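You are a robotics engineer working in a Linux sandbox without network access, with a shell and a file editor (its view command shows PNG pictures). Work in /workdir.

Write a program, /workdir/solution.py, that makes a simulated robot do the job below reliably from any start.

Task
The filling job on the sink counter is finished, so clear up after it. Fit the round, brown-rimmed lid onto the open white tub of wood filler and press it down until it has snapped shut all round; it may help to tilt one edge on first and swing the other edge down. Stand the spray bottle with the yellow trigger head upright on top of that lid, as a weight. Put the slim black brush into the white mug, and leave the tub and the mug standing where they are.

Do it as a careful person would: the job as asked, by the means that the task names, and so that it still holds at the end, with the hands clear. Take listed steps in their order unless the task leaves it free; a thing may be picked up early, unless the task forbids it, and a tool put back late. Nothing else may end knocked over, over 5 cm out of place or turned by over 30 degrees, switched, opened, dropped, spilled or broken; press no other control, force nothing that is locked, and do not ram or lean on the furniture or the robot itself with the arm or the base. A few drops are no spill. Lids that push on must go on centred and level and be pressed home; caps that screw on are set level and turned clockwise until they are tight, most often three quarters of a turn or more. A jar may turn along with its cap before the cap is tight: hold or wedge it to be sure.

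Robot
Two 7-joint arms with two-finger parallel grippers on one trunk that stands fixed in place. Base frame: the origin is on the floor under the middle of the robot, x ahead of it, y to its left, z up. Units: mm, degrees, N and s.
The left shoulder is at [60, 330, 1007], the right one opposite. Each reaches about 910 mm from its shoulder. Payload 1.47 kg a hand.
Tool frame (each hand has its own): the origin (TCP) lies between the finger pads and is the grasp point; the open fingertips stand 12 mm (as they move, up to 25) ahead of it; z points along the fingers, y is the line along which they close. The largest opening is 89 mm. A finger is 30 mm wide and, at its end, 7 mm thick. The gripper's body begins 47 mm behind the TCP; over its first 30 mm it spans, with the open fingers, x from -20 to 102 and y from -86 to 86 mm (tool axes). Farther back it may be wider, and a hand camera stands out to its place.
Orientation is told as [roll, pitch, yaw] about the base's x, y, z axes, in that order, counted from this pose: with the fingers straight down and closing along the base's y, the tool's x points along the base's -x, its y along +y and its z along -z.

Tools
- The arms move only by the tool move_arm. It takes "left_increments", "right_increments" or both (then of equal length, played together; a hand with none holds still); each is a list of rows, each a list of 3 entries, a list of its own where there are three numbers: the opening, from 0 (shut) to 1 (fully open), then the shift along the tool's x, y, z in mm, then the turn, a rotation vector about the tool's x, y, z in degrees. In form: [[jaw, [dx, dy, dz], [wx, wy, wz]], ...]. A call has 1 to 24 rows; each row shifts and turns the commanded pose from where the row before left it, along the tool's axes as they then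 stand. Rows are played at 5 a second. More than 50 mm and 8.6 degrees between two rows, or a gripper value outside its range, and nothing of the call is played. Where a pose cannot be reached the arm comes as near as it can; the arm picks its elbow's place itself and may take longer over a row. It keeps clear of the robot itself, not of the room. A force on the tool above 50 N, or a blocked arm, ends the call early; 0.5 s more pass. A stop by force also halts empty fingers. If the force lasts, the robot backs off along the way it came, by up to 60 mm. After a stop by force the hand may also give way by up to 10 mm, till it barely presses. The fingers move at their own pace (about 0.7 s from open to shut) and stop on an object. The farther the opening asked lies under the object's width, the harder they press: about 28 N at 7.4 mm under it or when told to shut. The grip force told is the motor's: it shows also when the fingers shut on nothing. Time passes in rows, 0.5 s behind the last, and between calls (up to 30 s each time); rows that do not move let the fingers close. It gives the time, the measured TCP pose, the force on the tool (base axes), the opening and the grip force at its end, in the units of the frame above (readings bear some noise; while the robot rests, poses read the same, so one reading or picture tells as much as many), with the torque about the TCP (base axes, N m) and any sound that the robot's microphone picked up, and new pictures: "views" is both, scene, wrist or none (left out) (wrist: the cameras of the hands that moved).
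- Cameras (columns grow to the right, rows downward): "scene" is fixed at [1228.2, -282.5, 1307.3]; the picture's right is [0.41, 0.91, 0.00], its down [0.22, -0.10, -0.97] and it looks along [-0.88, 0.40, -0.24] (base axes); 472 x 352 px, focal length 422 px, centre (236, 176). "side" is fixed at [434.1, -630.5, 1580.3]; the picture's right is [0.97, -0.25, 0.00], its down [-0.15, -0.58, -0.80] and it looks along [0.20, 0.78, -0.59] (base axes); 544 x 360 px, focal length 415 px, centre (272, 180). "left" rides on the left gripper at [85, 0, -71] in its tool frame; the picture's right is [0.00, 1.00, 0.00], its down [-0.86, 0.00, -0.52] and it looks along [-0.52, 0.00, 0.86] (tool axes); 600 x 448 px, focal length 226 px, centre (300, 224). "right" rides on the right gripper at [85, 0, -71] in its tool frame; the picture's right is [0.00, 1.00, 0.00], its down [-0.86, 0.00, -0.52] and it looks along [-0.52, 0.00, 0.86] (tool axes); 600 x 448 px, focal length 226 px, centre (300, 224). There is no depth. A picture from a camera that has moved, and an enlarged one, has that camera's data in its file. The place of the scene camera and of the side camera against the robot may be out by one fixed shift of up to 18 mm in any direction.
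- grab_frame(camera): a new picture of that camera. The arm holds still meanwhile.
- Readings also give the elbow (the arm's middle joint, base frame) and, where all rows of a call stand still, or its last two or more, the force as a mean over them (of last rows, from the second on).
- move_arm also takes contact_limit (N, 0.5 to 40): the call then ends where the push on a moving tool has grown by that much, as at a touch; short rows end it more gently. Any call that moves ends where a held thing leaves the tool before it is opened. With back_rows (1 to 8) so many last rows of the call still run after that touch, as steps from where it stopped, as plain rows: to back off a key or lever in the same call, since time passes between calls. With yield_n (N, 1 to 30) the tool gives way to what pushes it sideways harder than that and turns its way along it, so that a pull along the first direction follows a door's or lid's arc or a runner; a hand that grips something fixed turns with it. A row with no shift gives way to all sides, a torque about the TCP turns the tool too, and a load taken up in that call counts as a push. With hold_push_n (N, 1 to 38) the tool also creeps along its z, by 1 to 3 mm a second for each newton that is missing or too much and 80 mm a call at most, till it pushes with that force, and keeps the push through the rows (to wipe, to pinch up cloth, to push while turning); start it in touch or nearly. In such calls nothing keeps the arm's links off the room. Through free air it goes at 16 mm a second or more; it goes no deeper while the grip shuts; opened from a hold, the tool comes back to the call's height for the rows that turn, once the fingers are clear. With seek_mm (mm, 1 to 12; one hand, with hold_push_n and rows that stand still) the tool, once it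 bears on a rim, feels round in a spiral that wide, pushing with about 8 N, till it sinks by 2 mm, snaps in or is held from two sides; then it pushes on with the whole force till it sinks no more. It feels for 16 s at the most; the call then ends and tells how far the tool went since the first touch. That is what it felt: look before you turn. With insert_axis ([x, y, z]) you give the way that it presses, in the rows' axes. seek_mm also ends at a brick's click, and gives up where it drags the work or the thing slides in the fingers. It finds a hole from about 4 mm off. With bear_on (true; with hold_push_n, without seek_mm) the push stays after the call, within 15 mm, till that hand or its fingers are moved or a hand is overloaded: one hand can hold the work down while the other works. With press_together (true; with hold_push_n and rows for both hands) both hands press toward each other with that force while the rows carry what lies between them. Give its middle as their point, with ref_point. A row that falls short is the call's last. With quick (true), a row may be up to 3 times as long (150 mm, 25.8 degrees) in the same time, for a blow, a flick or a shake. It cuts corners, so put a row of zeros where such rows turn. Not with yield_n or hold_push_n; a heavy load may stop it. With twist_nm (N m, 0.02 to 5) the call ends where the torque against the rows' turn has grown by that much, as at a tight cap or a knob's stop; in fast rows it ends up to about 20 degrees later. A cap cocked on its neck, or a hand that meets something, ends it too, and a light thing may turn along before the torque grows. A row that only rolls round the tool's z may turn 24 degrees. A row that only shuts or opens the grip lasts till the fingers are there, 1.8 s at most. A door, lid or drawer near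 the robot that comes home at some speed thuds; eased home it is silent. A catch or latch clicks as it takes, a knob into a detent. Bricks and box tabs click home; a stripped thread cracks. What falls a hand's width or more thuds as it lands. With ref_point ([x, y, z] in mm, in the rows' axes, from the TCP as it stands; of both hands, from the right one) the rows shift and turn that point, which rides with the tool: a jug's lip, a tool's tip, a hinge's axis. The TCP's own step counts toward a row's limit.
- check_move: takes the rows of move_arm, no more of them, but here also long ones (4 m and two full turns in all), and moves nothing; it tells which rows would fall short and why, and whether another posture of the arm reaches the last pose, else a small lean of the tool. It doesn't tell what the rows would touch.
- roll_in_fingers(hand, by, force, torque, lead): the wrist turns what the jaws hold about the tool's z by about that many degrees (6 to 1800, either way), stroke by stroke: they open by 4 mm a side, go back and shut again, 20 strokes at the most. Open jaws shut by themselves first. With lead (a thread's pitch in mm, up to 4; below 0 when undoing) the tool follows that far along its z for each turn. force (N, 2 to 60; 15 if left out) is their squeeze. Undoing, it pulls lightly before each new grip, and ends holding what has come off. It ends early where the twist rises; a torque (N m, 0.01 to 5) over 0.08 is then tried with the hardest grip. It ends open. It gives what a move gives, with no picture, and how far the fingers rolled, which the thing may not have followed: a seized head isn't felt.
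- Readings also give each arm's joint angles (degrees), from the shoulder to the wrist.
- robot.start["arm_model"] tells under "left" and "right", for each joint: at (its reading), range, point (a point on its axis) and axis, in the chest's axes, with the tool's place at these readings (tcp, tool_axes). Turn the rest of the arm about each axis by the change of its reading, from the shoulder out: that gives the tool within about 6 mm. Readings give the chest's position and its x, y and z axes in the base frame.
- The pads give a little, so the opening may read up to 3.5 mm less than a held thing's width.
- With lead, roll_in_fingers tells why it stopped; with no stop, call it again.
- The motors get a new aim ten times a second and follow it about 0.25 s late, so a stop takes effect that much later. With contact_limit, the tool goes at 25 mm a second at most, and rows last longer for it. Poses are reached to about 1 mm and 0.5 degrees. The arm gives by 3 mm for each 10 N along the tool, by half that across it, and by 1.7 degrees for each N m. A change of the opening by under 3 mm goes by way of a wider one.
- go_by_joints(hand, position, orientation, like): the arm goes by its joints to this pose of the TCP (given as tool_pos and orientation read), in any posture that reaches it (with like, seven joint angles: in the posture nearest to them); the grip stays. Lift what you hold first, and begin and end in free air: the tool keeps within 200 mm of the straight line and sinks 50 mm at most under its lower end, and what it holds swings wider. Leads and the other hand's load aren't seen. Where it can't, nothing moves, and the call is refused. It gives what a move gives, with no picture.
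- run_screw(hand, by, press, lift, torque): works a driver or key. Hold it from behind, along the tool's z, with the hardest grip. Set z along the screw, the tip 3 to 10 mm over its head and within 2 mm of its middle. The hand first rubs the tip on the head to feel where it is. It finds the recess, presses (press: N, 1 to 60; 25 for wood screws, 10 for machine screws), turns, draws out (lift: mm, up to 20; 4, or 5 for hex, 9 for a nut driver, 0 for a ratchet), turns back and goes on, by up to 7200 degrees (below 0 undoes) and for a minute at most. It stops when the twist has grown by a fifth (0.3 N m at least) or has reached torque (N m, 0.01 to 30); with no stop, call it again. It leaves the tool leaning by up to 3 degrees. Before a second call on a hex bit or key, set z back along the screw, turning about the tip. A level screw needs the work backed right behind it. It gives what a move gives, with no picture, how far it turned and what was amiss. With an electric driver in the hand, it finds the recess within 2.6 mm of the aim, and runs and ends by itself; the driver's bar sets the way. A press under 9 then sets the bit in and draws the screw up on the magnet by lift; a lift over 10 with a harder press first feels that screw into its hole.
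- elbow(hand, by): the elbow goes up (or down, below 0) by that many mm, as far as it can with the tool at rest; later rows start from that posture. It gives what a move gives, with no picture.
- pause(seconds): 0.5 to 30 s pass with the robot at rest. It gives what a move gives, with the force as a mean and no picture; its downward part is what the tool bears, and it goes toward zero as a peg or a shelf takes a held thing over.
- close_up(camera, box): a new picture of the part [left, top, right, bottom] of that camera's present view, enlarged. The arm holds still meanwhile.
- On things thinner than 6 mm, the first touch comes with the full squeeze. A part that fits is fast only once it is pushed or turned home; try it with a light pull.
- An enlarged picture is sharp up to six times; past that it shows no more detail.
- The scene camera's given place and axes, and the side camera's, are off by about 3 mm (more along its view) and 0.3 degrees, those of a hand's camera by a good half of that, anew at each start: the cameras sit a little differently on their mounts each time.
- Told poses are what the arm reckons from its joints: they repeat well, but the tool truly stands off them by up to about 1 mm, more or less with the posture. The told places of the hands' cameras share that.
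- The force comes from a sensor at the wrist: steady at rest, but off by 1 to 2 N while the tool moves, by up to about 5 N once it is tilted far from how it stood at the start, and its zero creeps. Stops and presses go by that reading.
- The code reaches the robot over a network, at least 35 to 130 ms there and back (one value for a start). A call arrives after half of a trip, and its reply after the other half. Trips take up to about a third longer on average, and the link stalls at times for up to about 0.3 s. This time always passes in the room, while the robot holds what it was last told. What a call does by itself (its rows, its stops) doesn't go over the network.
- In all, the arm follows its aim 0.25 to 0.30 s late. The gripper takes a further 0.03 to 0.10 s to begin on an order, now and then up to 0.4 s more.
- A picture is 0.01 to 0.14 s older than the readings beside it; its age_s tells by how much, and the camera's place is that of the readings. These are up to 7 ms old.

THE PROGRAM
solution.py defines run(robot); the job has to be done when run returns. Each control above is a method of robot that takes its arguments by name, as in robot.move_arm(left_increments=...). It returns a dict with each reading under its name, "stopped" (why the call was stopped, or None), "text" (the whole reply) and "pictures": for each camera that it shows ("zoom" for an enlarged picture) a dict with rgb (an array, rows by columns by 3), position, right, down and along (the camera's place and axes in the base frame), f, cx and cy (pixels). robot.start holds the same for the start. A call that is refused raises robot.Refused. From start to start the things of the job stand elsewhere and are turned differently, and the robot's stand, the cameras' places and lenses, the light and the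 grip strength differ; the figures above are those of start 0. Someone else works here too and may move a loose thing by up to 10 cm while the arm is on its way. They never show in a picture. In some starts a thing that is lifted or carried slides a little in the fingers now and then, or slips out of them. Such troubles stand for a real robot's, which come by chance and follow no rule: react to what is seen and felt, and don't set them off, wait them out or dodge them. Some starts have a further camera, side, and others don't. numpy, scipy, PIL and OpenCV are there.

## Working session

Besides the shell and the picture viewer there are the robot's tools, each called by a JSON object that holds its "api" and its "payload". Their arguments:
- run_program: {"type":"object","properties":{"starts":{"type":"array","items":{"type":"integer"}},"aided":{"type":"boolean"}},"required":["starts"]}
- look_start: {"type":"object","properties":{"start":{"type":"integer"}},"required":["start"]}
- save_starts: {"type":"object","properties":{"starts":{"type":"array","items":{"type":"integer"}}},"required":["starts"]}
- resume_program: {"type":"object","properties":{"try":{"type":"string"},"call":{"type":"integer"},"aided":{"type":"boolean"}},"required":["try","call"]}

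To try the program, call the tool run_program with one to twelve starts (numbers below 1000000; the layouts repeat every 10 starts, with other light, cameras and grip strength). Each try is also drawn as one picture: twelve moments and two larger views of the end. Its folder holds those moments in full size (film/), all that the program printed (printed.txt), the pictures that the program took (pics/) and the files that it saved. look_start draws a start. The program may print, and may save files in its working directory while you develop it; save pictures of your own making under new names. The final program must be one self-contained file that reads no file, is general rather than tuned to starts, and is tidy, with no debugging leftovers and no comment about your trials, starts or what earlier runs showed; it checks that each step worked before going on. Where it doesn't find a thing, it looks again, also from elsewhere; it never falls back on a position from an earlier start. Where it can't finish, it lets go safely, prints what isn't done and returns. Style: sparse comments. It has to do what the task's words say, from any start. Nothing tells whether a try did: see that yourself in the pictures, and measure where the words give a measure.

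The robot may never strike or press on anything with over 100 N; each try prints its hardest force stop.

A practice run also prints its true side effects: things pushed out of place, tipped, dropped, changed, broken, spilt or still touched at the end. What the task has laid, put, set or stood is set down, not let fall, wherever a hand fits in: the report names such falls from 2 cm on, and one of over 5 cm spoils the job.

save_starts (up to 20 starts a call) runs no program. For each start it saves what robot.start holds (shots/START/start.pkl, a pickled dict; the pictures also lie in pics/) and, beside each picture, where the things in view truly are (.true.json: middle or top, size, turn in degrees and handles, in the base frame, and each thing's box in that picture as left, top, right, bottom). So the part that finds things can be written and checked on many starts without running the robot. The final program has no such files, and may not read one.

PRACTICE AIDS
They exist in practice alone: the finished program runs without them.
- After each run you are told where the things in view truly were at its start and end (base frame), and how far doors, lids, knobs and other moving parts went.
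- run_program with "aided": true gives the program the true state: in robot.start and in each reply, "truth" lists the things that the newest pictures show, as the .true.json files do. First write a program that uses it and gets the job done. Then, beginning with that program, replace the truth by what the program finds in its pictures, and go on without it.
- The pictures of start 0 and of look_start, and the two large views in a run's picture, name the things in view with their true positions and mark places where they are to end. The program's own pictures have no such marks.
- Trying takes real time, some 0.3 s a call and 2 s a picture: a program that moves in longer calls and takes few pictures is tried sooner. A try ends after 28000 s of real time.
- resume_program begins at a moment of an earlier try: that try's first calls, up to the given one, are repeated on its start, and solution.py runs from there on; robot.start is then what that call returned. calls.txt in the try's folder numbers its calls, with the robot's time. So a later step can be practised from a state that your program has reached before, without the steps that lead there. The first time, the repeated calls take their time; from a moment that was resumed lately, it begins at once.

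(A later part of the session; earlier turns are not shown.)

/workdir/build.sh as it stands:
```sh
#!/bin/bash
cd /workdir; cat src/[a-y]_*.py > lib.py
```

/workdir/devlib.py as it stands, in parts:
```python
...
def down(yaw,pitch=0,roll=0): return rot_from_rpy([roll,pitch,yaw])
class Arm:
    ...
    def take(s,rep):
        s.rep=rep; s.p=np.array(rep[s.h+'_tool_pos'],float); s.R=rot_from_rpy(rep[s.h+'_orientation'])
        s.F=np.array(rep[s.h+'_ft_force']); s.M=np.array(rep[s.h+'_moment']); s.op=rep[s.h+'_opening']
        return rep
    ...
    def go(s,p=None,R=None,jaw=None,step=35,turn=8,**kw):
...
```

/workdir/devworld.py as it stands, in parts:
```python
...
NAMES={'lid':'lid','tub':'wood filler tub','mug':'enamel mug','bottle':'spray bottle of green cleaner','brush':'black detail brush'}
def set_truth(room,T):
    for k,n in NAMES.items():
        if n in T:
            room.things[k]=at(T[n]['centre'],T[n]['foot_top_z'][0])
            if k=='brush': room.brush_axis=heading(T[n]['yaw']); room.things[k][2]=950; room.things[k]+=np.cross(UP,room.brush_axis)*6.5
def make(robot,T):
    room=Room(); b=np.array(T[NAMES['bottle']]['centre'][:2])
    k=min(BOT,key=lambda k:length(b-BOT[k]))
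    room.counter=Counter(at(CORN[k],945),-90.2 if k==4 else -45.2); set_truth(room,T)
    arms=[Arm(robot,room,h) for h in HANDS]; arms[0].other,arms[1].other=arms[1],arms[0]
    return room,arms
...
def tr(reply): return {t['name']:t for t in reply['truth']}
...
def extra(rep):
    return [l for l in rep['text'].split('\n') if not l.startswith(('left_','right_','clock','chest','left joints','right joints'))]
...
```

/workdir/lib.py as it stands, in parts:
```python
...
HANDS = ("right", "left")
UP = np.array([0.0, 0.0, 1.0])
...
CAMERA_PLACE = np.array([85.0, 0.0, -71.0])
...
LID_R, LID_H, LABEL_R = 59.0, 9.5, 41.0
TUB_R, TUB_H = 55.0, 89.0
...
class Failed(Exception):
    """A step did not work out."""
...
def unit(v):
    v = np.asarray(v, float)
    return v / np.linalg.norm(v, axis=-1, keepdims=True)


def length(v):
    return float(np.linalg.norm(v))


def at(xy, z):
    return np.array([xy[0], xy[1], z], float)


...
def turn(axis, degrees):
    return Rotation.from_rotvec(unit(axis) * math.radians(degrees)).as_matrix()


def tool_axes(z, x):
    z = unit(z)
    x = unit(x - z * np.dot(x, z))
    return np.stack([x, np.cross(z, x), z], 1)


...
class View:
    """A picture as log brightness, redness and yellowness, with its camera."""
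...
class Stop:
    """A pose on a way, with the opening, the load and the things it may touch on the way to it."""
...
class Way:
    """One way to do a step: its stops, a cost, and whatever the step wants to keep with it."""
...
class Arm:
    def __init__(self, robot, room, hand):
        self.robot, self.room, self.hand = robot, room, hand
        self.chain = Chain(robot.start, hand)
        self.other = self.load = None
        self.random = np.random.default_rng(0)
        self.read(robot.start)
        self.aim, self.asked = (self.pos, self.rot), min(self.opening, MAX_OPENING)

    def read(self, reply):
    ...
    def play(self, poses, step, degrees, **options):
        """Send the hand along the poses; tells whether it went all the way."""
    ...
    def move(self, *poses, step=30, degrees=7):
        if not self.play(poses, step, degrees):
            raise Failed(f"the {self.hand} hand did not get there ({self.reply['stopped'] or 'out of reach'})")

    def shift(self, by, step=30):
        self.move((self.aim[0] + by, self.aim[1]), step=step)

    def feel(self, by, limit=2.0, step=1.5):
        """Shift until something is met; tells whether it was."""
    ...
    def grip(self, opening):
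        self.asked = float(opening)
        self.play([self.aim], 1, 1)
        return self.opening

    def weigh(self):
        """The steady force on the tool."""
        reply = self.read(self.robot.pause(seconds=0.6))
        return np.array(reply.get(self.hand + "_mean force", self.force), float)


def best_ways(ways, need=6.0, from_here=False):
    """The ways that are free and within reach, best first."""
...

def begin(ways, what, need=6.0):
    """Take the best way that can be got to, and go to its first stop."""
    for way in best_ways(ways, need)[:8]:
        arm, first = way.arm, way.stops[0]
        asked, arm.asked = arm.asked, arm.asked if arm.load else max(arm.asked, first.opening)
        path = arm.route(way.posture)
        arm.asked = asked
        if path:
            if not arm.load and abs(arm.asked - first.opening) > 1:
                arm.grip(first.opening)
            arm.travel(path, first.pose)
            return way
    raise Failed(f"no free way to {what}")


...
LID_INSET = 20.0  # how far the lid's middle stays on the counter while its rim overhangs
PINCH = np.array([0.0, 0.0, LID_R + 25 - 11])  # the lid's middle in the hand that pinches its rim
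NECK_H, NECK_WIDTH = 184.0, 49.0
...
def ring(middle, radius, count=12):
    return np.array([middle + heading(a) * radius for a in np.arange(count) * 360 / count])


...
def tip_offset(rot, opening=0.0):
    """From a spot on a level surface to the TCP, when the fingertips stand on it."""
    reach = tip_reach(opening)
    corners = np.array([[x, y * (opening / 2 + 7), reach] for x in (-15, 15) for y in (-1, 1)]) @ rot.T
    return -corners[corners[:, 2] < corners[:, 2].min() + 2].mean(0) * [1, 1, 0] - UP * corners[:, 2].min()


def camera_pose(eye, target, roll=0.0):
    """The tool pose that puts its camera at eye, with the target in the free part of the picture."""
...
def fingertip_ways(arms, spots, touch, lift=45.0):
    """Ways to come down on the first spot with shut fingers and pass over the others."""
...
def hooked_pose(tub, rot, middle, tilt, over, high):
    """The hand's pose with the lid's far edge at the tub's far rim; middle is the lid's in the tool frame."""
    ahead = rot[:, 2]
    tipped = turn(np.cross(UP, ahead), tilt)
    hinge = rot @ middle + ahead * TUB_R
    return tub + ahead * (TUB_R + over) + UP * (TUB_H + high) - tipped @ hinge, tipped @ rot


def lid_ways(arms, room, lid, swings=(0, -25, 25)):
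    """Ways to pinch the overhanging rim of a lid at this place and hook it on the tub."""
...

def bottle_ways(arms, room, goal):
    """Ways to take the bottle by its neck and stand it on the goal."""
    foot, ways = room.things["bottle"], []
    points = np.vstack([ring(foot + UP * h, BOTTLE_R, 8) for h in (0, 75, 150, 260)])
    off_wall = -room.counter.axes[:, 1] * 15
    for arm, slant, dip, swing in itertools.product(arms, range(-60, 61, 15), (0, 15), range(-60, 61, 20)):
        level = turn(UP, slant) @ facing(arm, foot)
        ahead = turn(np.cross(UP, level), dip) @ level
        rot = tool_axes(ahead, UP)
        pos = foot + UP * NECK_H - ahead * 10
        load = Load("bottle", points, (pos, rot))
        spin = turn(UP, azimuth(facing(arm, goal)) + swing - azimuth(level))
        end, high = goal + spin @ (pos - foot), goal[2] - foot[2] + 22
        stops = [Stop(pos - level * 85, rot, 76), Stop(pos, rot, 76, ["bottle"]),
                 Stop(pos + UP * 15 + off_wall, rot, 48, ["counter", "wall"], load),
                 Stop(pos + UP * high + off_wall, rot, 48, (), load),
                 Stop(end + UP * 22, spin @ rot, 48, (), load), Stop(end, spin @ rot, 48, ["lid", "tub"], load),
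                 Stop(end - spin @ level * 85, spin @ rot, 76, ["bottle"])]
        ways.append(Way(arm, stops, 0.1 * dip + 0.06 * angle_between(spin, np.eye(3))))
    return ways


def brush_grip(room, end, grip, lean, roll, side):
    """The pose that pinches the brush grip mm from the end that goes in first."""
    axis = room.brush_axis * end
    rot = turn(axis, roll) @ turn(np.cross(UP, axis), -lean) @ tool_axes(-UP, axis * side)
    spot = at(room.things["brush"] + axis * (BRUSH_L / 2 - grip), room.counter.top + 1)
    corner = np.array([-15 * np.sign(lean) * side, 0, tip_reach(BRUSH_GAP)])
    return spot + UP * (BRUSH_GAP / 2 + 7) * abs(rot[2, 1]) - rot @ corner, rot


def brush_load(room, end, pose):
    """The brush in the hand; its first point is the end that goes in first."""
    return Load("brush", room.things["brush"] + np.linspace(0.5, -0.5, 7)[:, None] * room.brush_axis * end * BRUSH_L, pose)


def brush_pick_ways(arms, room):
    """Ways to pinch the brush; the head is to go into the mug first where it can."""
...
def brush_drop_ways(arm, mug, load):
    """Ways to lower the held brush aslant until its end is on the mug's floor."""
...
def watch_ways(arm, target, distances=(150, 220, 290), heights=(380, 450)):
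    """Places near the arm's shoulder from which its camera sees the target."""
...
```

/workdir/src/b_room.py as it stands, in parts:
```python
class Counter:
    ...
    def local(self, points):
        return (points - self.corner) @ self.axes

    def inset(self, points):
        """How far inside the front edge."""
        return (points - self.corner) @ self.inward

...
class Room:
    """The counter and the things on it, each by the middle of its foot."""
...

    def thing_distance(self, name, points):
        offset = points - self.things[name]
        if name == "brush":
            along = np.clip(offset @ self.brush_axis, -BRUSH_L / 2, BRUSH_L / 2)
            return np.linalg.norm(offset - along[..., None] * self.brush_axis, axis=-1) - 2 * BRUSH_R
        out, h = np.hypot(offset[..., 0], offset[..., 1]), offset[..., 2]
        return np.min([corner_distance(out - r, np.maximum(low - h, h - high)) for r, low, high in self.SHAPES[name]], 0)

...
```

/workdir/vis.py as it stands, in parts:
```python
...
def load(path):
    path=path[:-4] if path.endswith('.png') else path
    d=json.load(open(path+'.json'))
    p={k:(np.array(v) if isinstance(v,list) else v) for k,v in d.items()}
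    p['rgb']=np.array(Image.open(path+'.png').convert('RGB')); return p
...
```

```bash
cd /workdir && python3 - <<'EOF'
s=open('src/e_ways.py').read()
a=s.index('def bottle_ways')
s=s[:a]+'''def nudge_ways(arms, lid, out):
    """Ways to push the lid's rim in from the side out, with the flank of the shut fingers."""
    ways = []
    for arm, lean, roll, side in itertools.product(arms, (0, 15, 30, 45), range(-30, 31, 15), (1, -1)):
        rot = turn(out, roll) @ turn(np.cross(UP, out), -lean) @ tool_axes(-UP, out * side)
        pos = lid + UP * 4 + out * (LID_R + lean / 15) + rot @ [15 * side, 0, -15]
        stops = [Stop(pos + out * 12 + UP * 45, rot, 0), Stop(pos + out * 12, rot, 0, ["lid", "tub"]),
                 Stop(pos - out * 7, rot, 0, ["lid", "tub"])]
        ways.append(Way(arm, stops, 0.5 * lean + 0.1 * abs(roll)))
    return ways


'''+s[a:]
open('src/e_ways.py','w').write(s)
EOF
cat > src/g_job.py <<'EOF'


# ---------------------------------------------------------------- the job

SHUT_H, SEATED_H = 92.0, 93.6  # the lid's top over the counter when snapped shut, and when it only sits on the tub


class Job:
    def __init__(self, robot):
        self.room = Room()
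        self.things = self.room.things
        self.arms = [Arm(robot, self.room, hand) for hand in HANDS]
        self.arms[0].other, self.arms[1].other = self.arms[::-1]
        self.eyes = Eyes(robot, self.room, self.arms)
        self.waiting = {}
        self.top_felt = False

    def withdraw(self, *arms):
        """Send the arms to where they are out of the way and watch the counter."""
        for arm in arms or self.arms:
            if length(arm.pos - self.waiting.get(arm.hand, np.zeros(3))) > 5:
                middle = at(np.mean(list(self.things.values()), 0), self.room.counter.top + 40)
                begin(watch_ways(arm, middle), "a place to wait", 25)
                self.waiting[arm.hand] = arm.pos

    def start(self, ways, what, need=6.0):
        """Begin the best way; an arm that stands in it goes first."""
        busy = [arm for arm in self.arms if length(arm.pos - self.waiting.get(arm.hand, np.zeros(3))) > 5]
        own = [way for way in ways if [way.arm] == busy]
        if own:
            try:
                return begin(own, what, need, least=45)
            except Failed:
                pass
        self.withdraw()
        return begin(ways, what, need)

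    def locate(self, name):
        """Where the thing is now; looks from the waiting places if it is not seen from here."""
        if not self.eyes.find(name):
            self.withdraw()
            if not self.eyes.find(name) and not self.look_round(name):
                raise Failed(f"the {name} is nowhere to be seen")
        return self.things[name]

    def look_round(self, name):
        return False

    def drift(self, name):
        """How far the thing stands from where it was last seen."""
        before = self.things[name]
        return self.locate(name) - before

    # The lid

    def pinch_spot(self):
        """A place at the front edge that the lid can slide to and be pinched at."""
        counter, lid = self.room.counter, self.things["lid"]
        best = (-np.inf, None)
        for along in (0, 40, -40, 80, -80, 120, 160, -120, 200, 250):
            spot = lid + counter.edge * along + counter.inward * (LID_INSET - counter.inset(lid))
            path = np.linspace(lid, spot, 12) + UP * 5
            gaps = np.min([self.room.thing_distance(name, path) for name in self.things if name != "lid"]
                          + [counter.SINK_U - counter.local(path)[:, 0]], 0) - LID_R
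            ends = min((spot - counter.corner) @ counter.edge, counter.EDGE_LENGTH - (spot - counter.corner) @ counter.edge)
            if ends < LID_R:
                continue
            self.things["lid"] = spot
            ways = best_ways(lid_ways(self.arms, self.room, spot), 3)
            self.things["lid"] = lid
            if ways:
                worth = ways[0].worth - 0.05 * abs(along) + 2 * min(0, gaps.min() - min(gaps[0], 8))
                best = max(best, (worth, spot), key=lambda pair: pair[0])
            if best[0] > 45:
                break
        if best[1] is None:
            raise Failed("there is no place at the counter's edge where the lid can be pinched")
        return best[1]

    def touch(self, way, spot, depth=8.0):
        """Feel with the fingertips for the surface at the spot; gives its height."""
        arm = way.arm
        arm.move((spot + way.offset + UP * depth, arm.aim[1]), step=15)
        if not arm.feel(-UP * (depth + 6)):
            arm.shift(UP * 45)
            raise Failed("the fingertips did not meet the lid")
        return arm.pos[2] - way.offset[2]

    def slide_lid(self):
        """Slide the lid until its rim overhangs the counter's edge."""
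        counter = self.room.counter
        spot, way = self.pinch_spot(), None
        for _ in range(10):
            lid = self.things["lid"]
            if abs(counter.inset(lid) - LID_INSET) < 3 and abs((spot - lid) @ counter.edge) < 20:
                return
            finger = UP * LID_H + counter.inward * 10
            if not way:
                way = self.start(fingertip_ways(self.arms, [lid + finger, spot + finger], ["lid"]), "the lid")
                if length(self.drift("lid")) > 15:
                    self.withdraw()
                    spot, way = self.pinch_spot(), None
                    continue
            height = self.touch(way, self.things["lid"] + finger)
            if not self.top_felt:
                self.room.set_top(height - LID_H + 0.3)
                self.top_felt, spot = True, at(spot, counter.top)
            if self.eyes.check("lid"):
                way.arm.shift(-UP * 5.5)
                way.arm.shift(at(spot - self.things["lid"], 0), step=6)
            way.arm.shift(UP * 50)
            if length(self.locate("lid") - spot) > 40:
                way = None
        raise Failed("the lid would not slide to the counter's edge")

    def hook_lid(self):
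        """Pinch the overhanging rim, hook the far edge on the tub, swing the near edge down and let go."""
        way = self.start(lid_ways(self.arms, self.room, self.things["lid"]), "the lid's rim", 3)
        arm, (_, pinch, lift, rise, above, _, _) = way.arm, way.stops
        if length(self.drift("lid")) > 6:
            raise Failed("the lid was moved")
        if not arm.play([pinch.pose], 6, 5, contact_limit=6):
            arm.move(way.stops[0].pose)
            raise Failed("the fingers met something at the lid")
        arm.take(lift.load, 6, 13)
        arm.carry(lift.pose, step=8)
        arm.carry(rise.pose, above.pose)
        for _ in range(4):
            middle, tub = self.eyes.lid_and_tub(arm)
            pose = hooked_pose(tub, above.pose[1], middle, 0, 0, 45)
            if length(pose[0] - arm.aim[0]) < 6:
                break
            arm.carry(pose)

        def hooked(tilt, over, high):
            return hooked_pose(tub, above.pose[1], middle, tilt, over, high)

        arm.carry(hooked(20, 7, 20), step=10, degrees=4)
        arm.carry(hooked(20, 7, -1), step=3)
        arm.carry(hooked(20, 1.5, 0.5), step=1.5)
        arm.carry(hooked(10, 0.5, 0.5), degrees=1.5)
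        arm.shift(UP * 2)
        arm.release(17)
        self.things["lid"] = self.things["tub"] + UP * (SEATED_H - LID_H)
        arm.shift(-arm.aim[1][:, 2] * 25, step=3)
        arm.shift(-above.pose[1][:, 2] * 25 + UP * 30)

    def press_lid(self):
        """Centre the lid on the tub and press it until it has snapped shut all round."""
        top = self.room.counter.top
        for _ in range(5):
            spots = [self.things["lid"] + UP * LID_H]
            spots += list(ring(spots[0], 44, 4))
            way = self.start(fingertip_ways(self.arms, spots, ["lid", "tub"]), "the lid on the tub")
            arm, drift = way.arm, self.drift("lid")
            if self.things["lid"][2] < top + TUB_H / 2:
                raise Failed("the lid has come off the tub")
            if length(drift) > 15:
                continue
            spots = [at(spot + drift, top + SEATED_H) for spot in spots]
            if self.touch(way, spots[0], 14) - top < SEATED_H + 1.8:
                heights = [self.press(way, spot) - top for spot in spots]
                arm.shift(UP * 35)
                if self.snapped and max(heights) < SHUT_H + 1.5 or max(heights) < SHUT_H + 0.4:
                    self.things["lid"] = at(self.things["lid"], top + SHUT_H - LID_H)
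                    self.things["tub"] = at(self.things["lid"], top)
                    return
                continue
            heights = []
            for spot in spots[1:]:
                arm.shift(UP * 14)
                heights.append(self.touch(way, spot, 14))
            arm.shift(UP * 45)
            low = unit(np.array([heights[2] - heights[0], heights[3] - heights[1], 1e-6]))
            way = self.start(nudge_ways(self.arms, self.things["lid"], low), "the lid's low side")
            way.arm.move(way.stops[1].pose, step=10)
            way.arm.play([way.stops[2].pose], 2, 5, contact_limit=8)
            way.arm.move(way.stops[1].pose, way.stops[0].pose, step=10)
        raise Failed("the lid has not snapped shut")

    snapped = False

    def press(self, way, spot):
        """Press on the spot with about 27 N; gives its height under that force."""
        arm = way.arm
        arm.move((spot + way.offset + UP * 3, arm.aim[1]), step=15)
        rest = arm.force[2]
        for depth in (14, 6, 3, 3):
            arm.shift(-UP * depth, step=2.5)
            self.snapped |= "snap" in arm.reply["text"]
            if arm.force[2] - rest > 24:
                break
        height = arm.pos[2] - way.offset[2]
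        arm.move((spot + way.offset + UP * 8, arm.aim[1]), step=8)
        return height

    def close_tub(self):
        self.locate("tub")
        if self.locate("lid")[2] < self.room.counter.top + TUB_H / 2:
            self.slide_lid()
            self.hook_lid()
        self.press_lid()

    # The bottle

    def stand_bottle(self):
        self.withdraw()
        self.locate("bottle")
        goal = self.locate("lid") + UP * LID_H
        way = self.start(bottle_ways(self.arms, self.room, goal), "the bottle", 4)
        arm, (before, grasp, lift, rise, above, down, away) = way.arm, way.stops
        drift = self.drift("bottle")
        if length(drift) > 10:
            raise Failed("the bottle was moved")
        arm.shift(drift)
        if not arm.play([(grasp.pose[0] + drift, grasp.pose[1])], 10, 5, contact_limit=4):
            arm.move(before.pose)
            raise Failed("the fingers met something at the bottle")
        empty = arm.weigh(); m0 = np.array(arm.reply[arm.hand + "_moment"])
        arm.take(lift.load, NECK_WIDTH - 8, NECK_WIDTH + 6)
        arm.carry((lift.pose[0] + drift, lift.pose[1]), step=5)
        print("weight", arm.weigh() - empty, np.array(arm.reply[arm.hand + "_moment"]) - m0, arm.opening)
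        arm.carry(rise.pose, above.pose, step=20, degrees=4)
        print("weight", arm.weigh() - empty, np.array(arm.reply[arm.hand + "_moment"]) - m0, arm.opening)
        self.eyes.check("bottle")
        drift = self.drift("lid")
        arm.carry((above.pose[0] + drift - UP * 10, above.pose[1]), step=10)
        if not arm.feel(-UP * 22, 3.0):
            raise Failed("the bottle did not meet the lid")
        print("down", arm.pos - down.pose[0], arm.weigh() - empty)
        arm.release(76)
        self.things["bottle"] = goal + drift
        arm.shift(away.pose[0] - down.pose[0], step=12)
        self.withdraw()
        if length(self.locate("bottle") - self.locate("lid") - UP * LID_H) > 20:
            raise Failed("the bottle does not stand on the middle of the lid")

    # The brush

    def brush_way(self):
        """The best way to pinch the brush among those that let it go into the mug."""
        rated, drops = [], {}
        for way in best_ways(brush_pick_ways(self.arms, self.room), 5)[:14]:
            if rated and max(worth for worth, _ in rated) > way.worth + 66:
                break
            found = best_ways(brush_drop_ways(way.arm, self.things["mug"], way.load))
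            if found:
                rated.append((way.worth + found[0].worth, way))
        if not rated:
            raise Failed("there is no way to bring the brush into the mug")
        return max(rated, key=lambda pair: pair[0])[1]

    def stow_brush(self):
        self.withdraw()
        self.locate("mug")
        self.locate("brush")
        way = begin([self.brush_way()], "the brush", 5)
        arm, axis = way.arm, self.room.brush_axis
        if length(self.drift("brush")) > 10 or axis @ self.room.brush_axis < 0.98:
            raise Failed("the brush was moved")
        pos, rot = brush_grip(self.room, *way.grip)
        back = way.stops[0].pose[0] - way.stops[1].pose[0]
        arm.move((pos + back * 0.4, rot), (pos + UP * 4, rot), step=12)
        if arm.feel(-UP * 7):
            arm.shift(UP * 1.0)
        print("brush", way.grip, arm.hand, arm.pos - pos)
        arm.take(brush_load(self.room, way.grip[0], (pos, rot)), 4, 13)
        print(arm.opening)
        arm.carry((pos + back * 1.3, rot), step=10)
        self.eyes.check("brush")
        way = begin(brush_drop_ways(arm, self.things["mug"], arm.load), "the mug")
        self.eyes.check("brush")
        drift = self.drift("mug")
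        _, (pos, rot), (away, _) = (stop.pose for stop in way.stops)
        arm.carry((arm.aim[0] + drift, rot))
        met = arm.feel(pos + drift - UP * 8 - arm.aim[0], 2.0, 4)
        print("in mug", met, arm.pos - pos - drift, arm.opening)
        arm.shift(UP * 2)
        arm.release(30)
        del self.things["brush"]
        arm.shift(away - pos, step=8)
        self.withdraw()
        self.eyes.check("mug")
EOF
python3 - <<'EOF'
s=open('/workdir/src/d_motion.py').read()
s=s.replace('''    def weigh(self):''','''    def take(self, load, least, most):
        """Shut the fingers on a thing of about this width."""
        before = self.asked
        if not least < self.grip(0) < most:
            self.grip(before)
            self.shift(-self.aim[1][:, 2] * 45, step=10)
            raise Failed(f"the fingers did not close on the {load.name}")
        self.load, self.held_width = load, self.opening

    def carry(self, *poses, step=25, degrees=6):
        went = self.play(poses, step, degrees)
        if self.opening < self.held_width / 2:
            name, self.load = self.load.name, None
            raise Failed(f"the {name} slipped out of the fingers")
        if not went:
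            raise Failed(f"the {self.hand} hand did not get there ({self.reply['stopped'] or 'out of reach'})")

    def release(self, opening):
        self.load = None
        self.grip(opening)

    def weigh(self):''')
s=s.replace('def begin(ways, what, need=6.0):','def begin(ways, what, need=6.0, least=-np.inf):')
s=s.replace('for way in best_ways(ways, need)[:8]:','for way in [way for way in best_ways(ways, need)[:8] if way.worth > least]:')
s=s.replace("self.other = self.load = None","self.other = self.load = self.held_width = None")
open('/workdir/src/d_motion.py','w').write(s)
s=open('/workdir/src/b_room.py').read()
s=s.replace('''    def thing_distance(self''','''    def set_top(self, top):
        """Put the counter, and the things with it, at this height."""
        rise = UP * (top - self.counter.top)
        self.counter.corner, self.counter.top = self.counter.corner + rise, top
        for name in self.things:
            self.things[name] = self.things[name] + rise

    def thing_distance(self''')
open('/workdir/src/b_room.py','w').write(s)
EOF
cat > src/f_eyes.py <<'EOF'


class Eyes:
    """Takes the pictures and keeps the room's things where they are seen."""

    def __init__(self, robot, room, arms):
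        self.robot, self.room = robot, room
        self.arms = {arm.hand: arm for arm in arms}
        self.first = robot.start["pictures"]
        self.mounts = {}
        for hand, arm in self.arms.items():
            picture = self.first[hand]
            axes = np.array([picture["right"], picture["down"], picture["along"]])
            self.mounts[hand] = ((picture["position"] - arm.pos) @ arm.rot, axes @ arm.rot)

    def lens(self, camera):
        """The camera as it stands now, with its first picture."""
        picture = dict(self.first[camera])
        if camera in self.arms:
            arm, (place, axes) = self.arms[camera], self.mounts[camera]
            picture["position"] = arm.pos + arm.rot @ place
            picture["right"], picture["down"], picture["along"] = axes @ arm.rot.T
        return picture

    def zoom(self, camera, points):
        """A picture enlarged on the points, or None if they are out of view."""
        view = View(self.lens(camera), False)
        pixels = view.pixels(points)
        if np.all((pixels > 0) & (pixels < view.size), 1).mean() < 0.4:
            return None
        low, high = np.clip(pixels.min(0), 0, view.size), np.clip(pixels.max(0), 0, view.size)
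        half = view.size / 2 * np.clip(((high - low) / view.size).max(), 1 / 5, 1)
        middle = np.clip((low + high) / 2, half, view.size - half)
        box = np.round(np.concatenate([middle - half, middle + half])).astype(int).tolist()
        return self.robot.close_up(camera=camera, box=box)
EOF
cat > deveyes.py <<'EOF'
from devworld import *
import lib,pickle,os
SIZE={'lid':(59,10),'tub':(55,89),'mug':(42,80),'bottle':(44,297),'brush':(75,10)}
class TruthEyes(Eyes):
    n=0
    def state(self):
        return {h:dict(pos=a.pos,rot=a.rot,opening=a.opening,posture=a.posture,load=a.load and (a.load.name,a.load.points)) for h,a in self.arms.items()}
    def dump(self,label,pics,T):
        self.n+=1
        for p in pics.values():
            p['rgb']=cv2.imencode('.png',p['rgb'])[1]
        pickle.dump(dict(label=label,pics=pics,truth=T,arms=self.state(),things=dict(self.room.things),axis=self.room.brush_axis),open('look_%03d.pkl'%self.n,'wb'))
    def shoot(self,name,cams=None):
        foot=self.room.things[name]; r,h=SIZE[name]
        for a in self.arms.values():
            if a.load and a.load.name==name:
                P=a.pos+a.load.points@a.rot.T; foot=at(P.mean(0),P[:,2].min()); h=max(h,P[:,2].max()-foot[2])
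        pts=np.vstack([ring(foot+UP*z,r+25) for z in (-10,h+10)]); pics={}; T={}
        for c in cams or self.first:
            rep=self.zoom(c,pts)
            if rep: pics[c]=dict(rep['pictures']['zoom']); T.update(tr(rep))
        self.dump(name,pics,T); return T
    def check(self,name):
        T=self.shoot(name); t=T.get(NAMES[name])
        if not t: print('unseen',name); return False
        old=self.room.things[name]
        if not any(a.load and a.load.name==name for a in self.arms.values()):
            set_truth(self.room,{NAMES[name]:t})
            if name=='lid' and t['centre'][2]>1000: self.room.things[name][2]=t['centre'][2]-5
        print('  saw',name,t['centre'],'tilt',t['tilt'],'yaw',t['yaw'],t['foot_top_z'],'moved %.0f'%length(old-self.room.things[name]))
        return True
    find=check
    def lid_and_tub(self,arm):
        rep=self.robot.grab_frame(camera=arm.hand); T=tr(rep)
        self.dump('pair',{arm.hand:dict(rep['pictures'][arm.hand])},T)
        P=np.vstack([arm.pos+arm.load.points@arm.rot.T]+[ring(self.room.things['tub']+UP*z,62) for z in (0,89)])
        rep=self.zoom(arm.hand,P); T.update(tr(rep)); self.dump('pair',{arm.hand:dict(rep['pictures']['zoom'])},T)
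        set_truth(self.room,{NAMES['tub']:T[NAMES['tub']]})
        m=(np.array(T['lid']['centre'])-arm.pos)@arm.rot; print('  in hand',m,'tilt',T['lid']['tilt']); m[1]=PINCH[1]
        return m,self.room.things['tub']
    def full(self,label):
        pics={};T={}
        for c in self.first:
            rep=self.robot.grab_frame(camera=c); pics[c]=dict(rep['pictures'][c]); T.update(tr(rep))
        self.dump(label,pics,T)
def dev_run(robot):
    lib.Eyes=TruthEyes
    job=Job(robot); T=tr(robot.start); room,_=make(robot,T); job.room.counter=room.counter; set_truth(job.room,T)
    pickle.dump({k:v for k,v in robot.start.items() if k!='pictures'},open('start.pkl','wb'))
    job.eyes.dump('start',{c:dict(p) for c,p in robot.start['pictures'].items()},T)
    mid=job.things['lid']+UP*20
    for a in job.arms:
        eye=a.pos+a.rot@CAMERA_PLACE; a.move(camera_pose(at(eye,max(eye[2],1380)),mid))
    job.eyes.full('survey')
    for n in job.things: job.eyes.check(n)
    job.withdraw(); job.eyes.full('watch')
    for step in (job.close_tub,job.stand_bottle,job.stow_brush):
        for k in range(3):
            try: step(); print(step.__name__,'done',job.arms[0].reply['clock']); break
            except Failed as e:
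                print(step.__name__,'FAILED',e,[ (a.hand,a.opening,a.reply['stopped']) for a in job.arms]); job.eyes.full('failed')
                if any(a.load for a in job.arms): return
                job.withdraw()
    job.eyes.full('end')
EOF
cat > solution.py <<'EOF'
import sys
sys.path.insert(0,'/workdir')
from deveyes import *
def run(robot):
    dev_run(robot)
EOF
./build.sh; python3 -c "import deveyes"
```

```text
(no output)
```

{"api": "run_program", "payload": {"starts": [0,7], "aided": true}}

```text
start 0: the program ran to its end; ended at 264 s after 286 calls; force stops 0; side effects: none; picture: runs/015_start0/film.png
truly, at the start (base frame, mm): wood filler tub middle [685.0, -109.0, 990.0], turned 164.0 degrees; spray bottle of green cleaner middle [662.0, 207.0, 1064.0], turned -45.0 degrees; lid middle [581.0, -213.0, 950.0], turned -45.0 degrees; black detail brush middle [638.0, 60.0, 949.0], turned -123.0 degrees; enamel mug middle [768.0, 24.0, 985.0], turned -45.0 degrees; spray trigger middle [642.0, 228.0, 1196.0], turned to -0.0 degrees (shut 0.0, open 18.0); spray head middle [657.0, 213.0, 1100.0], turned -45.0 degrees
truly, at the end (base frame, mm): wood filler tub middle [687.0, -108.0, 990.0], turned 163.0 degrees; spray bottle of green cleaner middle [687.0, -107.0, 1158.0], turned -37.0 degrees; lid middle [687.0, -108.0, 1034.0], turned -45.0 degrees; black detail brush middle [861.0, -493.0, 662.0], turned 34.0 degrees; enamel mug middle [765.0, 20.0, 985.0], turned -46.0 degrees; spray trigger middle [664.0, -89.0, 1290.0], turned to -0.0 degrees (shut 0.0, open 18.0); spray head middle [681.0, -102.0, 1195.0], turned -37.0 degrees
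truly, parts that move: spray trigger turns from 0 (shut) to 18 (open) degrees: -0 at the start, -0 to -0 on the way, -0 at the end; swing spout turns from -35 (shut) to 70 (open) degrees: 0 at the start, 0 to 0 on the way, 0 at the end; hot tap turns from 0 (shut) to 85 (open) degrees: 0 at the start, 0 to 0 on the way, 0 at the end; cold tap turns from 0 (shut) to 85 (open) degrees: 0 at the start, 0 to 0 on the way, 0 at the end
24.0, 985.0] tilt 0 yaw -45.0 [945.0, 1025.0] moved 0
  saw bottle [662.0, 207.0, 1064.0] tilt 0 yaw -45.0 [945.0, 1183.0] moved 0
  saw brush [638.0, 60.0, 949.0] tilt 1 yaw -123.0 [944.0, 955.0] moved 0
  saw tub [685.0, -109.0, 990.0] tilt 0 yaw 164.0 [945.0, 1034.0] moved 0
  saw lid [581.0, -213.0, 950.0] tilt 0 yaw -45.0 [945.0, 954.0] moved 0
  saw lid [581.0, -213.0, 950.0] tilt 0 yaw -45.0 [945.0, 954.0] moved 0
  saw lid [581.0, -212.0, 950.0] tilt 0 yaw -45.0 [945.0, 954.0] moved 1
  saw lid [483.0, -194.0, 950.0] tilt 0 yaw -46.0 [945.0, 955.0] moved 100
  saw lid [483.0, -194.0, 950.0] tilt 0 yaw -46.0 [945.0, 955.0] moved 0
  saw lid [479.0, -194.0, 950.0] tilt 0 yaw -46.0 [945.0, 955.0] moved 4
  saw lid [479.0, -194.0, 950.0] tilt 0 yaw -46.0 [945.0, 955.0] moved 0
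  in hand [ 0.6  1.5 72.9] tilt 1
  saw lid [686.0, -109.0, 1037.0] tilt 3 yaw -46.0 [1028.0, 1046.0] moved 3
  saw lid [686.0, -109.0, 1034.0] tilt 0 yaw -45.0 [1030.0, 1039.0] moved 3
close_tub done 158.9
  saw bottle [662.0, 207.0, 1064.0] tilt 0 yaw -45.0 [945.0, 1183.0] moved 0
  saw lid [687.0, -108.0, 1034.0] tilt 0 yaw -45.0 [1030.0, 1039.0] moved 2
/workdir/lib.py:895: UserWarning: Gimbal lock detected. Setting third angle to zero since it is not possible to uniquely determine all angles.
  return begin(ways, what, need)
  saw bottle [662.0, 207.0, 1064.0] tilt 0 yaw -45.0 [945.0, 1183.0] moved 0
weight [ 0.1  0.1 -5.8] [-0.1  0.   0. ] 49.9
weight [ 0.1  0.3 -5.6] [-0.1  0.   0. ] 49.9
  saw bottle [687.0, -107.0, 1180.0] tilt 0 yaw -37.0 [1061.0, 1300.0] moved 0
  saw lid [687.0, -108.0, 1034.0] tilt 0 yaw -45.0 [1030.0, 1039.0] moved 0
down [ 0.1 -0.2  0.3] [ 0.2  0.5 -3.7]
  saw bottle [687.0, -107.0, 1158.0] tilt 0 yaw -37.0 [1039.0, 1277.0] moved 1
  saw lid [687.0, -108.0, 1034.0] tilt 0 yaw -45.0 [1030.0, 1039.0] moved 0
stand_bottle done 214.8
  saw mug [768.0, 24.0, 985.0] tilt 0 yaw -45.0 [945.0, 1025.0] moved 0
  saw brush [638.0, 60.0, 949.0] tilt 1 yaw -123.0 [944.0, 955.0] moved 0
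  saw brush [638.0, 60.0, 949.0] tilt 1 yaw -123.0 [944.0, 955.0] moved 0
brush (-1, 102, 30, -6, -1) left [-0.4 -0.2 -0.4]
9.3
  saw brush [567.0, -34.0, 1018.0] tilt 1 yaw -127.0 [1013.0, 1024.0] moved 0
  saw brush [759.0, -38.0, 1212.0] tilt 72 yaw -97.0 [1142.0, 1283.0] moved 0
  saw mug [768.0, 24.0, 985.0] tilt 0 yaw -45.0 [945.0, 1025.0] moved 0
in mug False [ 1.  -0.3 -8.4] 9.3
  saw mug [765.0, 20.0, 985.0] tilt 0 yaw -46.0 [945.0, 1025.0] moved 5
stow_brush done 214.8

start 7: the program ran to its end; ended at 231 s after 247 calls; force stops 0; side effects: none; picture: runs/015_start7/film.png
truly, at the start (base frame, mm): wood filler tub middle [714.0, -143.0, 990.0], turned 45.0 degrees; spray bottle of green cleaner middle [695.0, 175.0, 1064.0], turned -45.0 degrees; lid middle [613.0, -245.0, 950.0], turned -45.0 degrees; black detail brush middle [658.0, -60.0, 949.0], turned 51.0 degrees; enamel mug middle [774.0, 27.0, 985.0], turned -42.0 degrees; spray trigger middle [675.0, 195.0, 1196.0], turned to -0.0 degrees (shut 0.0, open 18.0); spray head middle [690.0, 180.0, 1100.0], turned -45.0 degrees
truly, at the end (base frame, mm): wood filler tub middle [715.0, -142.0, 990.0], turned 44.0 degrees; spray bottle of green cleaner middle [716.0, -141.0, 1157.0], turned -47.0 degrees; lid middle [715.0, -142.0, 1033.0], turned -46.0 degrees; black detail brush middle [746.0, 24.0, 1009.0], turned 11.0 degrees; enamel mug middle [775.0, 27.0, 985.0], turned -42.0 degrees; spray trigger middle [696.0, -120.0, 1289.0], turned to -0.0 degrees (shut 0.0, open 18.0); spray head middle [711.0, -136.0, 1193.0], turned -47.0 degrees
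truly, parts that move: spray trigger turns from 0 (shut) to 18 (open) degrees: -0 at the start, -0 to -0 on the way, -0 at the end; swing spout turns from -35 (shut) to 70 (open) degrees: 0 at the start, 0 to 0 on the way, 0 at the end; hot tap turns from 0 (shut) to 85 (open) degrees: 0 at the start, 0 to 0 on the way, 0 at the end; cold tap turns from 0 (shut) to 85 (open) degrees: 0 at the start, 0 to 0 on the way, 0 at the end
w tub [714.0, -143.0, 990.0] tilt 0 yaw 45.0 [945.0, 1034.0] moved 0
  saw mug [774.0, 27.0, 985.0] tilt 0 yaw -42.0 [945.0, 1025.0] moved 0
  saw bottle [695.0, 175.0, 1064.0] tilt 0 yaw -45.0 [945.0, 1183.0] moved 0
  saw brush [658.0, -60.0, 949.0] tilt 1 yaw 51.0 [944.0, 955.0] moved 0
  saw tub [714.0, -143.0, 990.0] tilt 0 yaw 45.0 [945.0, 1034.0] moved 0
  saw lid [613.0, -245.0, 950.0] tilt 0 yaw -45.0 [945.0, 954.0] moved 0
  saw lid [613.0, -245.0, 950.0] tilt 0 yaw -45.0 [945.0, 954.0] moved 0
  saw lid [613.0, -245.0, 950.0] tilt 0 yaw -45.0 [945.0, 955.0] moved 0
  saw lid [518.0, -227.0, 950.0] tilt 0 yaw -45.0 [945.0, 955.0] moved 97
  saw lid [518.0, -227.0, 950.0] tilt 0 yaw -45.0 [945.0, 955.0] moved 0
  saw lid [514.0, -228.0, 950.0] tilt 0 yaw -45.0 [945.0, 955.0] moved 4
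  saw lid [514.0, -228.0, 950.0] tilt 0 yaw -45.0 [945.0, 955.0] moved 0
  in hand [-0.3  1.1 72.7] tilt 0
  saw lid [714.0, -143.0, 1034.0] tilt 0 yaw -45.0 [1030.0, 1039.0] moved 0
close_tub done 113.7
  saw bottle [695.0, 175.0, 1064.0] tilt 0 yaw -45.0 [945.0, 1183.0] moved 0
  saw lid [715.0, -142.0, 1033.0] tilt 0 yaw -46.0 [1028.0, 1038.0] moved 2
/workdir/lib.py:895: UserWarning: Gimbal lock detected. Setting third angle to zero since it is not possible to uniquely determine all angles.
  return begin(ways, what, need)
  saw bottle [695.0, 175.0, 1064.0] tilt 0 yaw -45.0 [945.0, 1183.0] moved 0
weight [-0.5 -0.1 -5.9] [-0.   0.  -0.1] 50.5
weight [-0.1  0.3 -5.6] [-0.1  0.1 -0. ] 50.5
  saw bottle [716.0, -142.0, 1178.0] tilt 0 yaw -47.0 [1059.0, 1297.0] moved 0
  saw lid [715.0, -142.0, 1033.0] tilt 0 yaw -46.0 [1028.0, 1038.0] moved 0
down [ 0.2 -0.2  0.2] [ 0.2  0.7 -3.9]
  saw bottle [716.0, -141.0, 1157.0] tilt 0 yaw -47.0 [1038.0, 1276.0] moved 2
  saw lid [715.0, -142.0, 1033.0] tilt 0 yaw -46.0 [1028.0, 1038.0] moved 0
stand_bottle done 173.3
  saw mug [774.0, 27.0, 985.0] tilt 0 yaw -42.0 [945.0, 1025.0] moved 0
  saw brush [658.0, -60.0, 949.0] tilt 1 yaw 51.0 [944.0, 955.0] moved 0
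  saw brush [658.0, -60.0, 949.0] tilt 1 yaw 51.0 [944.0, 955.0] moved 0
brush (1, 130, 60, 0, 1) right [-0.1 -0.5  0.2]
9.3
  saw brush [636.0, -88.0, 1011.0] tilt 1 yaw 51.0 [1005.0, 1017.0] moved 0
  saw brush [756.0, 32.0, 1122.0] tilt 107 yaw -1.0 [1050.0, 1193.0] moved 0
  saw mug [774.0, 27.0, 985.0] tilt 0 yaw -42.0 [945.0, 1025.0] moved 0
in mug True [-0.4 -1.6 -0. ] 9.3
  saw mug [775.0, 27.0, 985.0] tilt 0 yaw -42.0 [945.0, 1025.0] moved 1
stow_brush done 230.6
```

View /workdir/runs/015_start0/film.png

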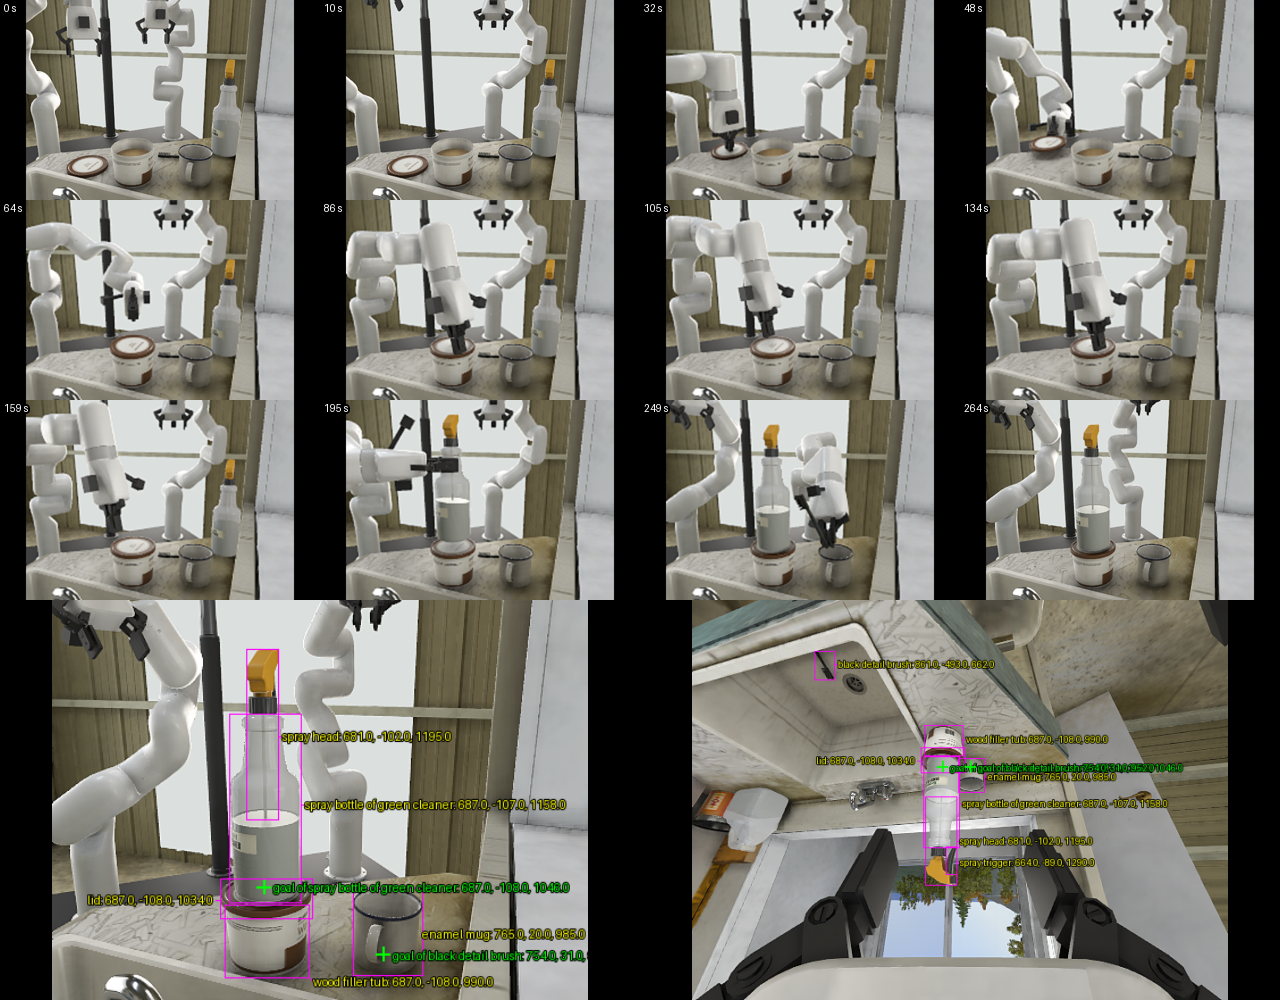

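```bash
cd /workdir/runs/015_start0; awk '$2>100' calls.txt | awk '{printf "%s:%s:%s ", $1,$2,$4}'; ls pics | grep png | tail -30 | tr '\n' ' '; ls; du -sh .
```

```text
128:100.7:move_arm 129:101.8:move_arm 130:102.8:move_arm 131:103.8:move_arm 132:105.1:move_arm 133:106.7:move_arm 134:108.5:move_arm 135:109.7:move_arm 136:110.6:move_arm 137:111.6:move_arm 138:113.0:move_arm 139:114.0:move_arm 140:115.3:go_by_joints 141:115.4:close_up 142:115.4:close_up 143:115.5:close_up 144:115.5:close_up 145:116.8:move_arm 146:119.8:move_arm 147:120.5:move_arm 148:122.3:move_arm 149:123.5:move_arm 150:124.5:move_arm 151:125.4:move_arm 152:126.8:move_arm 153:128.0:move_arm 154:129.8:move_arm 155:130.9:move_arm 156:131.9:move_arm 157:132.9:move_arm 158:134.2:move_arm 159:135.8:move_arm 160:137.6:move_arm 161:138.8:move_arm 162:139.7:move_arm 163:140.7:move_arm 164:142.1:move_arm 165:143.8:move_arm 166:145.6:move_arm 167:146.7:move_arm 168:147.7:move_arm 169:148.7:move_arm 170:150.1:move_arm 171:151.6:move_arm 172:153.4:move_arm 173:154.6:move_arm 174:155.6:move_arm 175:156.5:move_arm 176:157.9:move_arm 177:158.9:move_arm 178:161.2:go_by_joints 179:164.9:move_arm 180:165.0:close_up 181:165.1:close_up 182:165.1:close_up 183:165.2:close_up 184:165.3:close_up 185:165.3:close_up 186:165.4:close_up 187:165.4:close_up 188:171.7:move_arm 189:173.3:go_by_joints 190:174.9:go_by_joints 191:176.6:go_by_joints 192:178.4:go_by_joints 193:178.4:close_up 194:178.5:close_up 195:178.5:close_up 196:178.6:close_up 197:179.4:move_arm 198:183.4:move_arm 199:184.5:pause 200:186.2:move_arm 201:188.6:move_arm 202:189.7:pause 203:194.9:move_arm 204:196.0:pause 205:196.0:close_up 206:196.1:close_up 207:196.2:close_up 208:196.2:close_up 209:196.3:close_up 210:196.3:close_up 211:196.4:close_up 212:197.4:move_arm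 213:200.2:move_arm 214:201.3:pause 215:202.5:move_arm 216:204.8:move_arm 217:207.3:go_by_joints 218:209.1:go_by_joints 219:211.5:go_by_joints 220:213.2:go_by_joints 221:214.8:go_by_joints 222:214.8:close_up 223:214.9:close_up 224:214.9:close_up 225:215.0:close_up 226:215.1:close_up 227:215.2:close_up 228:215.2:close_up 229:215.3:close_up 230:215.4:close_up 231:215.4:close_up 232:215.5:close_up 233:215.6:close_up 234:215.7:close_up 235:215.7:close_up 236:215.8:close_up 237:215.8:close_up 238:219.2:move_arm 239:221.6:go_by_joints 240:223.9:go_by_joints 241:224.0:close_up 242:224.0:close_up 243:224.1:close_up 244:224.2:close_up 245:225.8:move_arm 246:227.7:move_arm 247:228.4:move_arm 248:230.4:move_arm 249:232.6:move_arm 250:232.6:close_up 251:232.7:close_up 252:232.7:close_up 253:232.8:close_up 254:235.6:go_by_joints 255:239.8:move_arm 256:241.1:go_by_joints 257:241.2:close_up 258:241.2:close_up 259:241.3:close_up 260:241.4:close_up 261:241.5:close_up 262:241.5:close_up 263:241.6:close_up 264:241.6:close_up 265:242.4:move_arm 266:248.6:move_arm 267:250.2:move_arm 268:251.0:move_arm 269:251.9:move_arm 270:254.1:move_arm 271:255.9:go_by_joints 272:257.6:go_by_joints 273:259.2:go_by_joints 274:260.9:go_by_joints 275:262.5:go_by_joints 276:263.7:go_by_joints 277:263.7:close_up 278:263.8:close_up 279:263.8:close_up 280:263.9:close_up 281:264.0:grab_frame 282:264.1:grab_frame 283:264.1:grab_frame 284:264.2:grab_frame 262_zoom.png 263_zoom.png 264_zoom.png 265_zoom.png 266_zoom.png 267_zoom.png 272_zoom.png 273_zoom.png 274_zoom.png 275_zoom.png 282_zoom.png 283_zoom.png 284_zoom.png 285_zoom.png 290_zoom.png 291_zoom.png 292_zoom.png 293_zoom.png 294_zoom.png 295_zoom.png 296_zoom.png 297_zoom.png 312_zoom.png 313_zoom.png 314_zoom.png 315_zoom.png 316_scene.png 317_right.png 318_left.png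 319_side.png calls.txt
film
film.png
look_001.pkl
look_002.pkl
look_003.pkl
look_004.pkl
look_005.pkl
look_006.pkl
look_007.pkl
look_008.pkl
look_009.pkl
look_010.pkl
look_011.pkl
look_012.pkl
look_013.pkl
look_014.pkl
look_015.pkl
look_016.pkl
look_017.pkl
look_018.pkl
look_019.pkl
look_020.pkl
look_021.pkl
look_022.pkl
look_023.pkl
look_024.pkl
look_025.pkl
look_026.pkl
look_027.pkl
look_028.pkl
look_029.pkl
look_030.pkl
look_031.pkl
look_032.pkl
look_033.pkl
look_034.pkl
look_035.pkl
pics
printed.txt
solution.py
start.pkl
87M	.
```

```bash
cd /workdir && df -h . | tail -1; awk '$2>60 && $2<101' runs/015_start0/calls.txt | awk '{printf "%s:%s:%s ", $1,$2,$4}'; cp solution.py sol_dev.py; cat > solution.py <<'EOF'
import sys,pickle,json
sys.path.insert(0,'/workdir')
from devworld import *
def run(robot):
    S=pickle.load(open('/workdir/shots/0/start.pkl','rb'))
    robot.start['pictures']=S['pictures']
    for k in S: robot.start.setdefault(k,S[k])
    robot.start.update({k:v for k,v in robot.pause(seconds=.5).items() if k not in('pictures',)})
    T={t['name']:t for t in json.load(open('/workdir/shots/0/pics/000_scene.true.json'))['things']}
    room,arms=make(robot,T); C=room.counter; a,b=arms; a.asked=0
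    def rel(label):
        T=tr(robot.close_up(camera='side',box=[250,160,420,310])); d=np.array(T['lid']['centre'])-T['wood filler tub']['centre']
        print(label,d,T['lid']['tilt'],T['wood filler tub']['centre'],a.force,a.pos-a.aim[0]); return T,d
    T,d=rel('start'); set_truth(room,T); tub=room.things['tub']; off=tip_offset(a.rot); print(a.rot)
    for o in ([0,0,0],[48,0,0],[0,48,0],[-48,0,0],[0,-48,0]):
        a.move((tub+UP*101+o+off,a.aim[1])); a.feel(-UP*15); h0=(a.pos-off-tub)[2]; print(o,'touch',round(h0,1))
        for k in range(7):
            a.shift(-UP*4.5,step=2.5); print('   ',a.pos-off-tub,a.force,extra(a.reply))
        a.shift(UP*40); rel('r')
EOF
```

```text
/dev/vda        252G  1.8G   80G   3% /
95:60.6:move_arm 96:62.9:move_arm 97:63.9:move_arm 98:65.4:move_arm 99:66.2:go_by_joints 100:67.9:go_by_joints 101:69.6:go_by_joints 102:70.8:go_by_joints 103:70.8:close_up 104:70.9:close_up 105:70.9:close_up 106:71.0:close_up 107:72.2:move_arm 108:75.0:move_arm 109:75.8:move_arm 110:77.5:move_arm 111:78.7:move_arm 112:79.7:move_arm 113:80.7:move_arm 114:82.0:move_arm 115:83.2:move_arm 116:85.0:move_arm 117:86.2:move_arm 118:87.1:move_arm 119:88.1:move_arm 120:89.5:move_arm 121:91.0:move_arm 122:92.8:move_arm 123:94.0:move_arm 124:95.0:move_arm 125:95.9:move_arm 126:97.3:move_arm 127:98.9:move_arm 128:100.7:move_arm 
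```

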